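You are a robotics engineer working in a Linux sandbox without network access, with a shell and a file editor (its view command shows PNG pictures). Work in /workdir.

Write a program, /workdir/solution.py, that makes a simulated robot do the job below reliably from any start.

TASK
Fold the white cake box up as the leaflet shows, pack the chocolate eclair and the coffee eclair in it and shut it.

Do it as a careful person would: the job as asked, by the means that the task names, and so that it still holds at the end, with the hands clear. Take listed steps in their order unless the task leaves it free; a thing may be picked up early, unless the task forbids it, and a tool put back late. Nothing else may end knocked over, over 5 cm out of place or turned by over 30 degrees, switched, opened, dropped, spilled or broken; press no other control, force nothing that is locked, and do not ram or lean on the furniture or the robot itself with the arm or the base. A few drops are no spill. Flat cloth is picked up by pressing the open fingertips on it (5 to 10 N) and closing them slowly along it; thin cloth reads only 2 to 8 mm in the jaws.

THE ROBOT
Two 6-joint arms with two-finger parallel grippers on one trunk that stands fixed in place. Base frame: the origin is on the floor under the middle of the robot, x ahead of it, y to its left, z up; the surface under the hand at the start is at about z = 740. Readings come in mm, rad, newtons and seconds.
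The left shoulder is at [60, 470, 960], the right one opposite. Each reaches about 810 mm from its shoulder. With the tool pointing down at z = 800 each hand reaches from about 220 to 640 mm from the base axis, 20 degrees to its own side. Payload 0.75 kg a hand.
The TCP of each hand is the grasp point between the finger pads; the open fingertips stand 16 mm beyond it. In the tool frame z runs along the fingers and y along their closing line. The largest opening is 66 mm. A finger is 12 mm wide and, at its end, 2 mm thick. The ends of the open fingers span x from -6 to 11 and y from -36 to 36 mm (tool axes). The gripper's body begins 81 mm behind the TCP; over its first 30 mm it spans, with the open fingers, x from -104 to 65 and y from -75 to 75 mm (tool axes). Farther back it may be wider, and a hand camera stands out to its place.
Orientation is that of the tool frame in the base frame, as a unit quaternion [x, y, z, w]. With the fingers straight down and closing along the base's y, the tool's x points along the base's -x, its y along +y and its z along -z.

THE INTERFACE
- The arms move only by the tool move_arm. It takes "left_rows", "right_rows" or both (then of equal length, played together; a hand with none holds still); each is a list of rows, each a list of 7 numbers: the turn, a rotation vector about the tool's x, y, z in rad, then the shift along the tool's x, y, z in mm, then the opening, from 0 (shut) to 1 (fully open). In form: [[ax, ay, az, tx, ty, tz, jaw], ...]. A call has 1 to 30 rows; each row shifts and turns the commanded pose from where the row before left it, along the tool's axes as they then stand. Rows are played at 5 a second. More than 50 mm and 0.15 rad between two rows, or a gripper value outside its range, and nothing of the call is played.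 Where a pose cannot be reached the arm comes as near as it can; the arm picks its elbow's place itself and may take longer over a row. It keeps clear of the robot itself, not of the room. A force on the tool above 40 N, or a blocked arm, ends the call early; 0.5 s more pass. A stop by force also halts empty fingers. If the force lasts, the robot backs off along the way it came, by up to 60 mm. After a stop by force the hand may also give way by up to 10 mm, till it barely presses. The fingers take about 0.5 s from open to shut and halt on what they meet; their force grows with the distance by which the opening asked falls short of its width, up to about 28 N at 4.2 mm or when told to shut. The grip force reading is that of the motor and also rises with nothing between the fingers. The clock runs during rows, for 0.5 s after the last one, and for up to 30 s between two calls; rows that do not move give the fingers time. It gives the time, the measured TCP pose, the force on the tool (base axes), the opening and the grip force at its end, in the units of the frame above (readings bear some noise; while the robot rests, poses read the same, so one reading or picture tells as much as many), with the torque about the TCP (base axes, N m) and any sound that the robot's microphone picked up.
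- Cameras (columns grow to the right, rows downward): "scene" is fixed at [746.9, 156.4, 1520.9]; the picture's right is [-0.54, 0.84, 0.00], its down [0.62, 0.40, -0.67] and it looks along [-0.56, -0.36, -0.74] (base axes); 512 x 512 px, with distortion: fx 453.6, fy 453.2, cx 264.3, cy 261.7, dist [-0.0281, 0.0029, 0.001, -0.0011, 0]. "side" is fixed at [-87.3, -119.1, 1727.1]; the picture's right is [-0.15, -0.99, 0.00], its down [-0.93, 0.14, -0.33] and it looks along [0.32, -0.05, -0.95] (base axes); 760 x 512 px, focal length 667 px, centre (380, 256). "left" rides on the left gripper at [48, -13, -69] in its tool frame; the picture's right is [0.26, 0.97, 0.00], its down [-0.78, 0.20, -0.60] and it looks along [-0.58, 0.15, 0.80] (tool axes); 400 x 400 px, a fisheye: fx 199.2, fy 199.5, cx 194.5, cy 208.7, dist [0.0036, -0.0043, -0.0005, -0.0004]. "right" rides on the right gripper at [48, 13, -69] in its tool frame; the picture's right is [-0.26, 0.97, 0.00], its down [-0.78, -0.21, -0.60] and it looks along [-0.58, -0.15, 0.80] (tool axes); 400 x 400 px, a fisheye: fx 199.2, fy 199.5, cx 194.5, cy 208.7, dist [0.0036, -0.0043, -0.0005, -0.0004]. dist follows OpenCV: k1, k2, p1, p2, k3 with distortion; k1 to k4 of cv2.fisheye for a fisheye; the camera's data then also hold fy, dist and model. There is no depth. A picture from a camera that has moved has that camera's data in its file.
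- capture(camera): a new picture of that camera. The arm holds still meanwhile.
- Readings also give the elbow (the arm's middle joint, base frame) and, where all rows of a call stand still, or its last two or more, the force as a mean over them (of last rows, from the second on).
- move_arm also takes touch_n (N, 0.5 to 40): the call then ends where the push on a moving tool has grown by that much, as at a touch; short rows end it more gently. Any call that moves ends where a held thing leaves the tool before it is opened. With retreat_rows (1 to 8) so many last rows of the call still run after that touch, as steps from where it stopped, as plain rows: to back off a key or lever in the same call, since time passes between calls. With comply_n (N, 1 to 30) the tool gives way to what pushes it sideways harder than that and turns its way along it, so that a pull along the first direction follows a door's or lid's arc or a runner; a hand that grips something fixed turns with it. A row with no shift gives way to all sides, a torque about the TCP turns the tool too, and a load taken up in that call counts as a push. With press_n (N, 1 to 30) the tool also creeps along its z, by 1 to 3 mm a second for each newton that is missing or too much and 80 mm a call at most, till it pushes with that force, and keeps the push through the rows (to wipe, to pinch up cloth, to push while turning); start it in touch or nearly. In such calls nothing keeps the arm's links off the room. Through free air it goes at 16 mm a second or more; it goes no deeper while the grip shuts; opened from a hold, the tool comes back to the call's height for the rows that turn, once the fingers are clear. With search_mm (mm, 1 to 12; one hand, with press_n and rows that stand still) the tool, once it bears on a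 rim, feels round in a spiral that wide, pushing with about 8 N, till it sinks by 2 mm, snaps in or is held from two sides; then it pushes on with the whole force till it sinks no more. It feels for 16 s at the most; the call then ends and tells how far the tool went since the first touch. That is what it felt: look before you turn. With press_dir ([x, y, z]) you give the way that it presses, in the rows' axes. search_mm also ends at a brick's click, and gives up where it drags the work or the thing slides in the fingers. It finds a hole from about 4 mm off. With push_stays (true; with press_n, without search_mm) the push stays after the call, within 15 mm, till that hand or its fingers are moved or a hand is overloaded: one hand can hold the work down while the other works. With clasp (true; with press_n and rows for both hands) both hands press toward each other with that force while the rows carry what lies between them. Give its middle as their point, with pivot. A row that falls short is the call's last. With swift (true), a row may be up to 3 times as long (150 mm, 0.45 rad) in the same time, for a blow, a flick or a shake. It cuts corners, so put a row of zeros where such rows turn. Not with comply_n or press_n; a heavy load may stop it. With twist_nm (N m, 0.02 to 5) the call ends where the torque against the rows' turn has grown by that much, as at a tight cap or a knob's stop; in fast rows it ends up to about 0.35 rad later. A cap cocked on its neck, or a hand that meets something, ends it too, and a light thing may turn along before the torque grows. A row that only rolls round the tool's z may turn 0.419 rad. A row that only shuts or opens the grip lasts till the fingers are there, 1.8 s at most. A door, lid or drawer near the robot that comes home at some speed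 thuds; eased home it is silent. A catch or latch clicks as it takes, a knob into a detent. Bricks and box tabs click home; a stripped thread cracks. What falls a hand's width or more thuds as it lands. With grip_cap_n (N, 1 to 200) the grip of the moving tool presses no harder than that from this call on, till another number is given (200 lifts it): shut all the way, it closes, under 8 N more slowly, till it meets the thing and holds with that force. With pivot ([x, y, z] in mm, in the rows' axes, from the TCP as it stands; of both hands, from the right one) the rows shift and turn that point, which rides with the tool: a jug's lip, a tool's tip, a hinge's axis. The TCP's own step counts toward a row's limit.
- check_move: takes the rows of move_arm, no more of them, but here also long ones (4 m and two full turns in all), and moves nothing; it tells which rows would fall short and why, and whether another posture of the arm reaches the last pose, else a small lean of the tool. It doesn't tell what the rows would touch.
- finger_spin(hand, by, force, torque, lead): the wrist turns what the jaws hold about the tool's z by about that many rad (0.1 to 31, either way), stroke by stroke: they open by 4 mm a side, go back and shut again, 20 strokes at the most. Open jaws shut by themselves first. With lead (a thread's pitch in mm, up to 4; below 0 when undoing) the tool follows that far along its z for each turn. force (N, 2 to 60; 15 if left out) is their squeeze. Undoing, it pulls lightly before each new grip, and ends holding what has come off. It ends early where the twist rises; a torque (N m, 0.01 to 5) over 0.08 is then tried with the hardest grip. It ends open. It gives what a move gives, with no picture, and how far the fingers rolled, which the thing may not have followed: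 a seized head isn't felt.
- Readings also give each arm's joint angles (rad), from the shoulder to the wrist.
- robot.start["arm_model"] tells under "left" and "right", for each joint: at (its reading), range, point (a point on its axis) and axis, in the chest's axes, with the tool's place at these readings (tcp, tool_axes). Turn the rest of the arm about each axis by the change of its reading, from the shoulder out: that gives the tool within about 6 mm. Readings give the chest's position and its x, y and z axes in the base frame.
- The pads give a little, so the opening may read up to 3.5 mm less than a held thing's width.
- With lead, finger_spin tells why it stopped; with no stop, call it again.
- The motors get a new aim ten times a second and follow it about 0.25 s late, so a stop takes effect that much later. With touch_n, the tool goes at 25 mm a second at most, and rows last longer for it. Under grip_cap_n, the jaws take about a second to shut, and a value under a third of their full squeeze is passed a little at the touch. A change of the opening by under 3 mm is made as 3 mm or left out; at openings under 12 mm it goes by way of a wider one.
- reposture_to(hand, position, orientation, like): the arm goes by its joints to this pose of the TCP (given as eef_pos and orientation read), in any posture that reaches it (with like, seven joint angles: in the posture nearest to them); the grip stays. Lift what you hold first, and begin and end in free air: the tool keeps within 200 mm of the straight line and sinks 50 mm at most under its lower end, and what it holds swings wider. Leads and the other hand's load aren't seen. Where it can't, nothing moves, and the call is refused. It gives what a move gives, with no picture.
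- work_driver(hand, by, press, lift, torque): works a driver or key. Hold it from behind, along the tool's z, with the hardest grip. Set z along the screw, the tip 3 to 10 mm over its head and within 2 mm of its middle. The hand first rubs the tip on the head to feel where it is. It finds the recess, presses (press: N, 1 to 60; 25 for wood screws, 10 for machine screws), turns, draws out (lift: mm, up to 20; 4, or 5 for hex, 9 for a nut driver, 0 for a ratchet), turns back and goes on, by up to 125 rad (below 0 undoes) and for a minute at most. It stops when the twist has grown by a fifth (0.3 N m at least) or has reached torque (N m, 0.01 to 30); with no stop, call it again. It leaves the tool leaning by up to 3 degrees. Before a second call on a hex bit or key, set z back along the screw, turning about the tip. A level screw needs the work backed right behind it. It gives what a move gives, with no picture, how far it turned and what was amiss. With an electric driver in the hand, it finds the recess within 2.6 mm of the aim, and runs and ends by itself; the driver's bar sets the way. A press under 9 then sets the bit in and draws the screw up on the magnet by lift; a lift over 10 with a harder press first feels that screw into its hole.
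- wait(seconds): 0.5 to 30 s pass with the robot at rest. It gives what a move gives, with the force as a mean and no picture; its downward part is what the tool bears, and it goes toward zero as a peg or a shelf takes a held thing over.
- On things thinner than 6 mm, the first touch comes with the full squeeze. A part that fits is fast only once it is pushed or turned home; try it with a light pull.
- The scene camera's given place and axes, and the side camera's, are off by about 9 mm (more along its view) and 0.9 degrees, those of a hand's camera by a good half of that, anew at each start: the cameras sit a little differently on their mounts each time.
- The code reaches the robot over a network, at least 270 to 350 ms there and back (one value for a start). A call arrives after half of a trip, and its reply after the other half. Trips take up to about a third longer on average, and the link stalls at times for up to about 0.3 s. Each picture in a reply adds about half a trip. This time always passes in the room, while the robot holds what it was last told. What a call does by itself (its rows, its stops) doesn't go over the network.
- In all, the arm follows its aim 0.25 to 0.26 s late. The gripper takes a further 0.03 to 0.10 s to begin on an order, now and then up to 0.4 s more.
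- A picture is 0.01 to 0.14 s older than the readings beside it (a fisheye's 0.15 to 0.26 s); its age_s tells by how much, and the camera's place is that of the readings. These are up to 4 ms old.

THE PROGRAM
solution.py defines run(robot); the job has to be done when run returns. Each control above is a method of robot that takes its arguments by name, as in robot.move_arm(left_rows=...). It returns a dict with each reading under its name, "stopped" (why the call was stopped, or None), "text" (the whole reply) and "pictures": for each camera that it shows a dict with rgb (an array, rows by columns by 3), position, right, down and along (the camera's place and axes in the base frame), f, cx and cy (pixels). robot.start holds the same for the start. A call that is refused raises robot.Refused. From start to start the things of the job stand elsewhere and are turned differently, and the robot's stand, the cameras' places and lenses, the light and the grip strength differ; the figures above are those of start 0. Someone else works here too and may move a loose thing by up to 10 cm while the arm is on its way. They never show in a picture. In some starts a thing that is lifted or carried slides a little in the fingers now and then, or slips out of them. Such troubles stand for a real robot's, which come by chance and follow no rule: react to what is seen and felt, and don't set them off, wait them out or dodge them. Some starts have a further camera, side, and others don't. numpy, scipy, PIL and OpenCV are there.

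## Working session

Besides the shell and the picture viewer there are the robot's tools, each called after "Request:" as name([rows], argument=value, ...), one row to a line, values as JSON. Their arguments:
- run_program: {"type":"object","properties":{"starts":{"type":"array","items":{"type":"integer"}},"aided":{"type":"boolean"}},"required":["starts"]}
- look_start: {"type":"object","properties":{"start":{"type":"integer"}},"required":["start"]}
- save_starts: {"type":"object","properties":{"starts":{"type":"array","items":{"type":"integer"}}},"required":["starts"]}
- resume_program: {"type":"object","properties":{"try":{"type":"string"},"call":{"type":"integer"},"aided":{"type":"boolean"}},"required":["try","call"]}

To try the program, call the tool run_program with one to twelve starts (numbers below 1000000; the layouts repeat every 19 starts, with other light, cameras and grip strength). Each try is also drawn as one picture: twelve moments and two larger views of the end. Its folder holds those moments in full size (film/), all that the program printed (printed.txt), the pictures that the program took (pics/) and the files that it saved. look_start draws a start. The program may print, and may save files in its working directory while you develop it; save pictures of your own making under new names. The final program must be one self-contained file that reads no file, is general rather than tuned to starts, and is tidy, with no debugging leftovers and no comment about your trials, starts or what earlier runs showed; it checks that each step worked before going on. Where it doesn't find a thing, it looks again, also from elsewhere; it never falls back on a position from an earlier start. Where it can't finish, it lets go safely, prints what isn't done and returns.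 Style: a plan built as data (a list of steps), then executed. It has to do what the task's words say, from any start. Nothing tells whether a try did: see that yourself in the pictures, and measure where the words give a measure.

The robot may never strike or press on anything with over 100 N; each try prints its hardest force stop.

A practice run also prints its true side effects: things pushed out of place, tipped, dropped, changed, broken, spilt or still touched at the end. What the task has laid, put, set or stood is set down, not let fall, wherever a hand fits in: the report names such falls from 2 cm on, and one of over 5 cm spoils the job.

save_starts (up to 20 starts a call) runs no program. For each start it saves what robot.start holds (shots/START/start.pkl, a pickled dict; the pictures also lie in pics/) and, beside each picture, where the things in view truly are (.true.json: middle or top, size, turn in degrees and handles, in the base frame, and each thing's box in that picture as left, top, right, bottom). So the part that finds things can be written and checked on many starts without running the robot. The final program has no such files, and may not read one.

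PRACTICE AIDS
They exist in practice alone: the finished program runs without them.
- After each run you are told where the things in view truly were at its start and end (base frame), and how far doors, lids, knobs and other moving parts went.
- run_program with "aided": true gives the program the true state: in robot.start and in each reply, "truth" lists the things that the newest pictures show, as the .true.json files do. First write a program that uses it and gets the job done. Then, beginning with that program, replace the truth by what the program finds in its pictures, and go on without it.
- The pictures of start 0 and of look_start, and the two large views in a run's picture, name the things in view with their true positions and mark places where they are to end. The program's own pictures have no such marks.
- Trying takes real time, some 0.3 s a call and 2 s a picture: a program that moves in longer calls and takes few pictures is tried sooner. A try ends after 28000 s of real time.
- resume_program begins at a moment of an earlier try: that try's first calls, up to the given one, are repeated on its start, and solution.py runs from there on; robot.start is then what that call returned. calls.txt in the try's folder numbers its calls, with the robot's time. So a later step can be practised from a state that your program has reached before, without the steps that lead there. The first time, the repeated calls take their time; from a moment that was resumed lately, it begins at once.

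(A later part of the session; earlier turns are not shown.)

```bash
cd /workdir && ls -la . dev && wc -l dev/*.py
```

```text
.:
total 84
drwxr-xr-x  8 agent agent  4096 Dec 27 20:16 .
drwxr-xr-x 22 root  root   4096 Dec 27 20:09 ..
drwxr-xr-x  2 agent agent  4096 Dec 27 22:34 dev
drwxr-xr-x  2 agent agent  4096 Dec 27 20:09 pics
drwxr-xr-x 33 agent agent  4096 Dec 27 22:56 runs
drwxr-xr-x 21 agent agent  4096 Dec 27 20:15 shots
-rw-r--r--  1 agent agent 42883 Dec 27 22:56 solution.py
drwxr-xr-x  3 agent agent  4096 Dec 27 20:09 start0
drwxr-xr-x  2 agent agent  4096 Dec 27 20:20 v

dev:
total 144
drwxr-xr-x 2 agent agent 4096 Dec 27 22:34 .
drwxr-xr-x 8 agent agent 4096 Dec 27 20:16 ..
-rw-r--r-- 1 agent agent 3740 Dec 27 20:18 arm0.py
-rw-r--r-- 1 agent agent 1739 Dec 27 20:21 cal0.py
-rw-r--r-- 1 agent agent 9182 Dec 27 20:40 calib.py
-rw-r--r-- 1 agent agent 1659 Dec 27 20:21 cam.py
-rw-r--r-- 1 agent agent 3292 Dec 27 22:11 dbg.py
-rw-r--r-- 1 agent agent 1082 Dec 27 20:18 e1.py
-rw-r--r-- 1 agent agent 1966 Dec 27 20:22 e2.py
-rw-r--r-- 1 agent agent 1251 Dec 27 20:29 e3.py
-rw-r--r-- 1 agent agent 1031 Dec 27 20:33 e4.py
-rw-r--r-- 1 agent agent   25 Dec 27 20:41 e5.py
-rw-r--r-- 1 agent agent  956 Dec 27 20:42 e6.py
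-rw-r--r-- 1 agent agent  184 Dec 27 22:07 e7.py
-rw-r--r-- 1 agent agent  266 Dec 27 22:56 e8.py
-rw-r--r-- 1 agent agent 3295 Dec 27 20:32 fing.py
-rw-r--r-- 1 agent agent 2994 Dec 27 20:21 fit0.py
-rw-r--r-- 1 agent agent 4426 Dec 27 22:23 h.py
-rw-r--r-- 1 agent agent 1541 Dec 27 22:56 h2.py
-rw-r--r-- 1 agent agent 2648 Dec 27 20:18 kin.py
-rw-r--r-- 1 agent agent  414 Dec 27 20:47 kp.py
-rw-r--r-- 1 agent agent  939 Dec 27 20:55 maps.py
-rw-r--r-- 1 agent agent  723 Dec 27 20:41 mk.py
-rw-r--r-- 1 agent agent 2558 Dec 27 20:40 model.py
-rw-r--r-- 1 agent agent 1027 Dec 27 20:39 mont.py
-rw-r--r-- 1 agent agent 1974 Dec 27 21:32 prep.py
-rw-r--r-- 1 agent agent 6571 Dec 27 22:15 rig.py
-rw-r--r-- 1 agent agent  573 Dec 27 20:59 tilt.py
-rw-r--r-- 1 agent agent 1776 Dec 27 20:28 trk.py
-rw-r--r-- 1 agent agent 1324 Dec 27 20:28 trk2.py
-rw-r--r-- 1 agent agent 1052 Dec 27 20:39 trk3.py
-rw-r--r-- 1 agent agent 1603 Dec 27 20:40 util.py
   84 dev/arm0.py
   26 dev/cal0.py
  198 dev/calib.py
   39 dev/cam.py
   56 dev/dbg.py
   18 dev/e1.py
   35 dev/e2.py
   23 dev/e3.py
   20 dev/e4.py
    2 dev/e5.py
   17 dev/e6.py
    5 dev/e7.py
    5 dev/e8.py
   47 dev/fing.py
   47 dev/fit0.py
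   74 dev/h.py
   22 dev/h2.py
   85 dev/kin.py
    9 dev/kp.py
   13 dev/maps.py
   11 dev/mk.py
   50 dev/model.py
   19 dev/mont.py
   34 dev/prep.py
  152 dev/rig.py
    8 dev/tilt.py
   25 dev/trk.py
   22 dev/trk2.py
   15 dev/trk3.py
   29 dev/util.py
 1190 total
```

```bash
cd /workdir/dev && cat rig.py dbg.py prep.py
```

```text
HANDS = ("left", "right")
SPAN = 66.0
DOWN = np.diag([-1.0, 1.0, -1.0])
SOFTNESS = np.radians([0.45, 0.22, 0.2, 0.25, 0.25, 1.0])


class GiveUp(Exception):
    pass


def down(yaw=0.0, lean=(0.0, 0.0)):
    """Fingers down, turned by yaw about the vertical, then swung by so many degrees to point toward lean."""
    return rot(np.cross(np.radians([lean[0], lean[1], 0.0]), Z)) @ rot(Z * np.radians(yaw)) @ DOWN


def between(A, B, t):
    return pose(A[:3, :3] @ rot(rotvec(A[:3, :3].T @ B[:3, :3]) * t), A[:3, 3] + (B[:3, 3] - A[:3, 3]) * t)


def apart(A, B):
    return np.linalg.norm(B[:3, 3] - A[:3, 3]), np.linalg.norm(rotvec(A[:3, :3].T @ B[:3, :3]))


def shifted(T, by):
    return pose(T[:3, :3], T[:3, 3] + by)


class Arm:
    """One arm: its calibration, and the commands that bring the true fingertips to a pose."""

    def __init__(self, name):
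        self.name = name
        self.offsets, self.mount = np.zeros(6), MOUNT[name]
        self.q = self.command = self.aim = None
        self.gap = self.width = SPAN
        self.way, self.trim = np.zeros(6), np.zeros(6)
        self.push, self.load = np.zeros(3), np.zeros(3)

    def tip(self):
        return forward(self.name, self.q + self.offsets) @ TIP

    def camera(self):
        return forward(self.name, self.q + self.offsets) @ self.mount

    def joints_for(self, T):
        q = inverse(self.name, T @ inv(TIP))
        return None if q is None else q - self.offsets

    def slack(self, q):
        """By how much each joint sags under the arm's weight, and by how much friction holds it back."""
        T, points, axes = chain(self.name, q)
        hand = T[:3, 3] - 100 * T[:3, 2]
        lever = lambda p, j: axes[j] @ np.cross(Z, p - points[j]) / 1000
        shoulder = 0.6 * lever(points[2], 1) + 0.8 * lever(points[3], 1) + lever(hand, 1)
        elbow = 0.8 * lever(points[3], 2) + lever(hand, 2)
        sag = [0, -1.32 * shoulder, -0.4 * elbow, -6 * lever(hand, 3), -3 * lever(hand, 4), 0]
        return np.radians(sag), np.radians([0.1, 0.08 + 0.68 * shoulder, 0.3, 0.1, 0.11, 0.1])

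    def row(self, T, gap):
        q, before = self.joints_for(T), self.joints_for(self.aim)
        if q is None:
            raise GiveUp(f"the {self.name} hand cannot reach {T[:3, 3].round()}")
        if before is not None:
            self.way = np.clip(self.way + (q - before) / np.radians(0.12), -1, 1)
        sag, friction = self.slack(q)
        self.load = self.load + np.clip(self.push - self.load, -7, 7)
        give = SOFTNESS * (jacobian(self.name, q)[:3].T @ self.load) / 1000
        command = forward(self.name, q + sag + friction * self.way + give + self.trim)
        step = untwist(inv(self.command) @ command)
        self.command, self.aim, self.gap = command, T, gap
        return [float(x) for x in (*step, np.clip(gap / SPAN, 0, 1))]

    def course(self, stops, step, turn):
        """Evenly spaced poses and openings through the stops, each a pose or a pose with an opening."""
        A, gap, out = self.aim, self.gap, []
        for stop in stops:
            B, to = stop if isinstance(stop, tuple) else (stop, gap)
            distance, angle = apart(A, B)
            count = int(np.ceil(max(distance / step, angle / turn, abs(to - gap) / 22, 1) - 1e-6))
            out += [(between(A, B, k / count), gap + (to - gap) * k / count) for k in range(1, count + 1)]
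            A, gap = B, to
        return out


class Rig:
    """The robot, moved by the poses of its fingertips."""

    def __init__(self, robot):
        self.robot = robot
        self.arms = {name: Arm(name) for name in HANDS}
        self.reading = {}
        self.note(robot.start)

    def note(self, reply):
        self.reading = {**self.reading, **reply}
        for name, arm in self.arms.items():
            if f"{name}_joint angles" in reply:
                arm.q = np.delete(np.array(reply[f"{name}_joint angles"], float), 2)
                arm.width = reply[f"{name}_grip_width"]
        return reply

    def call(self, control, **arguments):
        return self.note(getattr(self.robot, control)(**arguments))

    def look(self, camera):
        return self.call("capture", camera=camera)["pictures"][camera]

    def anchor(self, hand, rise=0.0):
        """Gives the arm an absolute command near where it is, so that the commanded pose is known."""
        arm = self.arms[hand]
        T = shifted(forward(hand, arm.q + arm.slack(arm.q)[0]), Z * rise)
        self.call("reposture_to", hand=hand, position=T[:3, 3].tolist(),
                  orientation=Rotation.from_matrix(T[:3, :3]).as_quat().tolist())
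        arm.command, arm.aim, arm.way, arm.trim = T, arm.tip(), np.zeros(6), np.zeros(6)

    def play(self, courses, rest=1, **options):
        """Plays lists of (pose, opening), one row each, for one hand or both. False if it was stopped."""
        count = max(len(c) for c in courses.values()) + rest
        for first in range(0, count, 30):
            rows = {f"{hand}_rows": [self.arms[hand].row(*c[min(k, len(c) - 1)])
                                     for k in range(first, min(count, first + 30))] for hand, c in courses.items()}
            reply = self.call("move_arm", **rows, **options)
            if reply["stopped"]:
                print("stopped:", reply["stopped"][:90])
                for hand in courses:
                    arm = self.arms[hand]
                    arm.command, arm.aim = forward(hand, arm.q + arm.slack(arm.q)[0]), arm.tip()
                    arm.way, arm.trim, arm.load = np.zeros(6), np.zeros(6), np.zeros(3)
                return False
        return True

    def go(self, hand, *stops, step=28.0, turn=0.09, rest=1, **options):
        return self.play({hand: self.arms[hand].course(stops, step, turn)}, rest, **options)

    def go_both(self, left, right, step=28.0, turn=0.09, rest=1, **options):
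        return self.play({"left": self.arms["left"].course(left, step, turn),
                          "right": self.arms["right"].course(right, step, turn)}, rest, **options)

    def error(self, hand):
        arm = self.arms[hand]
        return arm.tip()[:3, 3] - arm.aim[:3, 3]

    def settle(self, hand, tolerance=1.5, tries=2):
        """In free air: trims the command till the fingertips are where they were sent."""
        arm = self.arms[hand]
        for _ in range(tries):
            if np.linalg.norm(self.error(hand)) < tolerance:
                break
            arm.trim = np.clip(arm.trim + 0.8 * (arm.joints_for(arm.aim) - arm.q), -0.02, 0.02)
            self.go(hand, arm.aim)

import pickle, base64, copy
np.set_printoptions(suppress=True, precision=1, linewidth=220)
LOG = []
SHORT = {'left side':'far side','right side':'near side','left front ear':'far front ear','right front ear':'near front ear','left back ear':'far back ear','right back ear':'near back ear','left lid wing':'far wing','right lid wing':'near wing','front wall':'front','wall top':'top','inner wall':'inner','back wall':'back','lid flap':'flap','white cake box':'box'}
class Dev(Rig):
    def __init__(s, robot):
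        s.odd = None; s.said = {}; s.truth = {}; s.n = 0; s.tag = ''; s.mem = {}
        super().__init__(robot)
        if STATE:
            st = pickle.loads(base64.b64decode(STATE))
            for h in HANDS: s.arms[h].__dict__.update(st['arms'][h])
            s.truth = {**st['truth'], **s.truth}; s.n = st['n']; s.mem = st['mem']
    def note(s, r):
        for t in r.get('truth') or []:
            n = t['name'].replace('white cake box ', ''); s.truth[SHORT.get(n, n)] = dict(t, n=s.n)
        return super().note(r)
    def call(s, control, **kw):
        s.n += 1
        r = super().call(control, **kw)
        e = dict(kind='pic' if control == 'capture' else 'move', n=s.n, tag=s.tag, r={k: v for k, v in s.reading.items() if k not in ('pictures', 'truth', 'text')}, truth=dict(s.truth),
                 arms={h: copy.deepcopy(a.__dict__) for h, a in s.arms.items()}, mem=copy.deepcopy(s.mem))
        if control == 'capture': e.update(cam=kw['camera'], pic=r['pictures'][kw['camera']])
        else:
            e['text'] = r.get('text', '')
            odd = [l for l in e['text'].split('\n') if l.strip() and 'joints allow' not in l and not l.startswith(('time_s', 'left_', 'right_', 'chest', 'truth'))]
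            odd = [l for l in odd if not l.startswith(('stops so far', 'stopped in'))]
            if odd and odd != s.odd: print('   TEXT', ' / '.join(odd)[:300])
            if 'out of reach' in e['text']: LOG.append(e); raise GiveUp('short')
            s.odd = odd
        LOG.append(e)
        return r
    def pic(s, cam, tag=''):
        s.tag = tag; return s.look(cam)
    def mark(s, name):
        s.call('wait', seconds=0.5); print(f'MARK {name} call {s.n}')
    def tbox(s):
        b = s.truth['box']; return flat_pose([b['centre'][0], b['centre'][1], np.radians(b['yaw'] + 180)])
    def tang(s):
        return {n: t['now'] for n, t in s.truth.items() if 'now' in t}
    def say(s, tag, *hands):
        B = s.mem.get('B', s.tbox()); b = s.truth['box']; I = lambda v: ','.join(f'{x:.0f}' for x in v)
        out = f'[{s.n}] {tag}: '
        for h in hands:
            a = s.arms[h]; out += f"{h[0]} {I((inv(B) @ a.tip())[:3, 3])} e {I(B[:3,:3].T @ s.error(h))} w{a.width:.1f} g{s.reading[h + '_finger_force']:.0f} F {I(B[:3,:3].T @ s.reading[h + '_wrist_force'])} "
        new = {n: round(t['now']) for n, t in s.truth.items() if 'now' in t}
        print(out + '| ' + ' '.join(f"{n}={v}" for n, v in sorted(new.items()) if abs(v - s.said.get(n, 0)) > 0) + f" | {I(b['centre'])} {(b['yaw'] + 360) % 360 - 180:.0f}" + (f" t{b['tilt']}" if b['tilt'] else ''))
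        s.said = new

def run(robot):
    try:
        main(Dev(robot))
    except GiveUp as e:
        print('GIVEUP', e)
    finally:
        pickle.dump(LOG, open('log.pkl', 'wb'))

PARK = {'left': pose(down(), [300, 330, 980]), 'right': pose(down(), [300, -380, 980])}
def aimed(h, R, target, dist):
    C = inv(TIP) @ MOUNT[h]
    return pose(R, np.array(target) - R @ (C[:3, 3] + C[:3, 2] * dist))
VIEWS = {'right': [((60, -30), 0, (-25, 10), 250), ((0, 40), 50, (-10, 10), 230), ((0, -90), -40, (-15, 10), 230), ((0, 90), 90, (0, 25), 220), ((60, -90), 0, (10, 0), 200)],
         'left': [((0, 40), -90, (0, -5), 260), ((20, 70), -45, (-10, -20), 240), ((-20, 70), -125, (10, -10), 240), ((0, 60), -90, (15, -30), 230), ((30, 100), -10, (-10, -25), 220)]}
def prep(g, hands=HANDS):
    for h in HANDS: g.anchor(h)
    g.go_both([PARK['left']], [PARK['right']])
    B = g.tbox(); mounts = {}; views = []
    for h in ('right', 'left'):
        if h not in hands: continue
        shots = []
        for at, yaw, lean, dist in VIEWS[h]:
            T = aimed(h, down(yaw, lean), apply(B, [*at, 0]), dist); T[2, 3] = max(T[2, 3], TABLE + 80)
            for k in range(30):
                if g.arms[h].joints_for(shifted(T, unit((T[:3, 3] - SHOULDER[h]) * [1, 1, 0]) * 15)) is not None: break
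                T = shifted(T, -unit((T[:3, 3] - SHOULDER[h]) * [1, 1, 0]) * 10)
            else: print('skip', h, at); continue
            g.go(h, T, rest=3); shots.append((g.pic(h, 'cal'), g.arms[h].q))
        g.go(h, PARK[h])
        mounts[h] = fit_mount(h, [(p, SPAN) for p, q in shots])
        for p, q in shots:
            T, H, n = fit_blank(p, inv(forward(h, q) @ MOUNT[h] @ twist(mounts[h][0])) @ B)
            print(n, end=' ')
            if n > 90: views.append((h, q, T, H, 0))
            else: print('poor view', h, n)
    arms, places = calibrate(mounts, views, [B])
    for h in arms:
        a = g.arms[h]; a.offsets, a.mount = arms[h]; a.aim = a.tip(); print(h, np.degrees(a.offsets))
    g.mem['B'] = places[0]; g.mem['dB'] = places[0] @ inv(B)
    print('box', flat_coordinates(places[0]) - flat_coordinates(B))
    g.mark('prep')
```

```bash
cd /workdir/dev && cat h.py h2.py e8.py model.py
```

```text
def fing(B, R, p, sign, gap):
    """hand pose (and gap) that puts the inner face's tip of the finger on the tool's sign*y side at p (box frame)"""
    return (B @ pose(R, np.array(p, float) - R[:, 1] * sign * gap / 2), gap)
def hinge(u, v, deg): return pose(rot(Z * np.radians(deg)), [u, v, 0])
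def peek(g, tag, names, *hands):
    for cam in ('side', 'scene', 'left', 'right'):
        g.pic(cam, tag)
        if all(n in g.truth and g.truth[n]['n'] == g.n for n in names): break
    if hands or tag != 'see': g.say(tag, *hands)
def where(g):
    g.truth['box']['n'] == g.n or g.pic('side', 'where'); g.mem['B'] = g.mem['dB'] @ g.tbox(); return g.mem['B']
def drag(g, h, to, at=(0, -40), yaw=0):
    a = g.arms[h]; B = where(g); G = pose(down(yaw), [*at, 3])
    g.go(h, (shifted(B @ G, Z * 80), 66)); g.go(h, B @ G, step=12, rest=0)
    a.push = -10 * Z; g.go(h, a.aim, rest=2)
    g.go(h, to @ G, step=8, turn=0.03, rest=2)
    a.push = 0 * Z; g.go(h, shifted(a.aim, Z * 80)); where(g); g.say('dragged', h)
class Pinch:
    def __init__(s, g, h, Hb, name, yaw, off):
        s.g, s.h, s.H, s.name, s.yaw, s.off, s.a = g, h, where(g) @ Hb, name, yaw, off, g.arms[h]
    def f(s, th, gap, z=3, cmd=None): return fing(s.H, down(s.yaw, (th, 0)), (-s.off, 0, z), 1 if s.yaw > 0 else -1, gap)[0], gap if cmd is None else cmd
    def look(s, t): peek(s.g, t, [s.name], s.h)
    def go(s, *st, **k):
        if not s.g.go(s.h, *st, **k): raise GiveUp('stopped')
    def sure(s, *st, **k):
        for i in range(4):
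            if s.g.go(s.h, *st, **k): return
    def land(s, th, push=19, gap=66, z=3):
        if apart(s.a.aim, s.f(th, gap)[0])[0] > 50: s.go(s.f(th, gap, 70))
        s.go(s.f(th, gap, 12), step=14); s.g.settle(s.h)
        s.go(s.f(th, gap, z), step=3, rest=0)
        s.a.push = -push * Z; s.go(s.a.aim, rest=3)
    def leave(s):
        s.a.push = 0 * Z; s.go(s.a.aim, rest=2); s.go(shifted(s.a.aim, Z * 70))

def pick(g, h, Hb, L, name, yaw, bias=0):
    p = Pinch(g, h, Hb, name, yaw, 9); f = p.f; w = L + 14; t = -4 + bias
    p.land(t, push=4, gap=w, z=4.3); p.off = 18
    p.go(f(t, w, 4.3), step=4, rest=1); p.a.push = -17 * Z; p.go(p.a.aim, rest=2); g.say('slid', h); p.off = 14.5
    p.go(f(t + 1, w, cmd=w - 3.5), f(t + 1, w, cmd=w - 3.5), f(t + 2, w - 1, cmd=w - 7), f(t + 2, w - 1, cmd=w - 7), f(t + 2.7, w - 1, cmd=w - 11), rest=2, grip_cap_n=9); w0 = p.a.width
    p.off = 14.5 - (w - w0)
    g.go(h, f(17, w0 - 1.5, cmd=w0 - 10), turn=0.05, rest=12); p.look(f'pick w{w0:.0f}/{w:.0f}')
    p.a.push = 0 * Z; p.sure(p.a.aim, p.a.aim, f(17, 66, 5), f(0, 66, 25), rest=1)
def stroke(g, h, Hb, L, name, yaw, r):
    edge = L * np.cos(np.radians(r)) + 1.5 * np.sin(np.radians(r))
    off, th0, th, hold, cap, push = (6, -0.5, 26, 14, 10, 17) if r < 13 else (4, 0, 42, 28, 12, 14)
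    w = off + edge - 0.087 * L * np.sin(np.radians(r)); wide = min(66, w + 12)
    p = Pinch(g, h, Hb, name, yaw, off); f = p.f; p.land(th0, push=push, gap=wide)
    p.go(f(th0, w, cmd=w - 9), rest=5, grip_cap_n=cap); w0 = p.a.width
    p.off = 3
    w1 = w0 - 1.5 - (off - p.off)
    g.go(h, f(th, w1, cmd=w1 - 9), turn=0.05, rest=hold); p.look(f'r{r:.0f} w{w0:.0f}/{w:.0f}')
    p.a.push = 0 * Z; p.sure(p.a.aim, p.a.aim, f(th, wide, 5), f(0, wide, 25), rest=1)
def wrench(g, h, Hb, L, name, yaw, r, top=55):
    p = Pinch(g, h, Hb, name, yaw, 3); f = p.f; a = p.a; w = L * np.cos(np.radians(r)) + 14
    p.go(f(0, w, 60), f(0, w, 9), step=14)
    p.sure(f(0, 3, 11, cmd=0), step=1.5, rest=3, grip_cap_n=28); p.look(f'r{r:.0f} closed')
    rho = max(18, (inv(p.H) @ a.tip())[2, 3])
    W = lambda th, gap, rho=rho: (p.H @ pose(rot(-Y * np.radians(th)), [0, 0, 1.5]) @ pose(down(yaw), [0, 0, rho]), gap)
    a.push = -3 * Z; th = 0
    for k in range(3):
        if g.go(h, *[W(t, 0) for t in np.arange(th, top, 3.5)], W(top, 0), rest=2): break
        th = np.degrees(np.arccos(-a.tip()[2, 2]))
    g.call('wait', seconds=9); p.look('wrench')
    a.push = 0 * Z
    p.sure(*[W(th, 0) for th in np.linspace(top, 0, 9)]); p.sure(W(0, 30), W(0, 30, 80)); g.anchor(h); p.look('done')
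def wall(g, h, Hb, L, name, yaw):
    bias = [0, 1.2, -1.2] * 4
    for k in range(9):
        peek(g, 'see', [name]); r = max(0, g.truth[name]['now'])
        if r > 41: break
        if r < 5: pick(g, h, Hb, L, name, yaw, bias.pop(0))
        else: stroke(g, h, Hb, L, name, yaw, r)
    wrench(g, h, Hb, L, name, yaw, r); g.mark(name)
def hold(g, h, at, yaw, lean, push=19, gap=50):
    a = g.arms[h]; B = where(g); G = B @ pose(down(yaw, lean), [*at, 3])
    g.go(h, (shifted(G, Z * 110), gap)); g.go(h, shifted(G, Z * 10), step=18); g.go(h, G, step=4, rest=0)
    a.push = -push * Z; g.go(h, a.aim, rest=3)
def unhold(g, h, park=True):
    a = g.arms[h]; a.push = 0 * Z
    for k in range(3):
        if g.go(h, a.aim, a.aim, a.aim, shifted(a.aim, Z * 110)): break
    if park: g.go(h, PARK[h]); g.anchor(h)
def ear(g, h, name, end, lean, rho=44, z=17, gap=14, probe=()):
    su, sv = (1 if 'far' in name else -1), (1 if 'front' in name else -1); B = where(g); turn = su * sv
    def at(th, dz=0, back=0):
        t = np.radians(th); d = np.array([-su * np.sin(t), sv * np.cos(t), 0]); n = np.array([-su * np.cos(t), -sv * np.sin(t), 0])
        R = down(turn * (th - 90) + YAW0[h], lean); e = R[:, 1] * np.sign(R[:, 1] @ n)
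        return B @ pose(R, np.array([su * 83.3, sv * 83.3, z + dz]) + rho * d - (1.5 + back) * n + e * gap / 2), gap
    g.go(h, at(0, 70, gap / 2)); g.go(h, at(0, 38, gap / 2), step=14); g.settle(h); g.go(h, at(0, 0, gap / 2), step=10); t0 = 0
    for t1 in (*probe, end):
        g.play({h: [at(t) for t in np.arange(t0, t1 + 1, 3)]}); t0 = t1
        if t1 == end: g.call('wait', seconds=8)
        peek(g, f'{name} {t1}', [name], *HANDS)
    g.play({h: [at(t, 0, gap / 2 * min(1, (end - t) / 30)) for t in np.arange(end, end * 0.6, -6)]}); g.go(h, shifted(g.arms[h].aim, Z * 70), step=14); peek(g, 'rest', [name])
YAW0 = {'left': 0, 'right': 0}
def main(g):
    hold(g, 'left', (0, 60), 90, (5, -35)); g.mark('held')
    ear(g, 'right', 'far back ear', 132, (0, 10), probe=(24, 48, 90))
    ear(g, 'right', 'near back ear', 132, (0, 10))
    g.go('right', PARK['right']); unhold(g, 'left'); g.mark('back ears')


# The blank, flat, in the box frame: u across (away from the robot), v toward the front wall.
BOARD = 3.0
HALF_PANELS = {
    # name: (parent, hinge point, hinge axis, outline of the half at u > 0)
    "base": (None, None, None, [(0, 86.6), (81.5, 86.6), (81.5, -86.6), (0, -86.6)]),
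    "front": ("base", (0, 86.6), X, [(0, 135.6), (81.5, 135.6), (81.5, 86.6), (0, 86.6)]),
    "top": ("front", (0, 135.6), X, [(0, 142.3), (79, 142.3), (79, 135.6), (0, 135.6)]),
    "inner": ("top", (0, 142.3), X, [(0, 188.5), (27, 188.5), (29, 192), (61, 192), (63, 188.5),
                                     (76.3, 188.5), (79, 142.3), (0, 142.3)]),
    "back": ("base", (0, -86.6), -X, [(0, -86.6), (81.5, -86.6), (81.5, -135.5), (0, -135.5)]),
    "lid": ("back", (0, -135.5), -X, [(0, -135.5), (77.2, -135.5), (77.2, -299.1), (0, -299.1)]),
    "flap": ("lid", (0, -299.1), -X, [(0, -299.1), (72, -299.1), (60, -339), (0, -339)]),
}
PAIRED_PANELS = {
    "side": ("base", (81.5, 0), -Y, [(81.5, 83.3), (130.5, 83.3), (130.5, -83.3), (81.5, -83.3)]),
    "front ear": ("side", (0, 83.3), X, [(84.5, 83.3), (84.5, 142), (118, 142), (129, 122), (129, 83.3)]),
    "back ear": ("side", (0, -83.3), -X, [(84.5, -83.3), (129, -83.3), (129, -119), (118, -139.5),
                                          (84.5, -139.5)]),
    "wing": ("lid", (77.2, 0), -Y, [(77.2, -142), (87, -146), (97, -156), (108, -171), (117, -187),
                                    (117, -277), (77.2, -292)]),
}
SIDES = {"far": 1, "near": -1}


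def build_panels():
    panels = {}
    for name, (parent, point, axis, half) in HALF_PANELS.items():
        panels[name] = (parent, point, axis, np.array(half[1:-1] + [(-u, v) for u, v in half[-2:0:-1]], float))
    for side, sign in SIDES.items():
        for name, (parent, point, axis, outline) in PAIRED_PANELS.items():
            panels[f"{side} {name}"] = (f"{side} side" if parent == "side" else parent, (point[0] * sign, point[1]),
                                        axis * [1, sign, 1], np.array(outline[::sign], float) * [sign, 1])
    return panels


PANELS = build_panels()


def panel_poses(angles):
    """For each panel, where its flat points get to (box frame) at these crease angles in degrees."""
    poses = {}
    for name, (parent, point, axis, _) in PANELS.items():
        if parent is None:
            poses[name] = np.eye(4)
        else:
            R, c = rot(axis * np.radians(angles.get(name, 0.0))), np.array([*point, BOARD / 2])
            poses[name] = poses[parent] @ pose(R, c - R @ c)
    return poses
```

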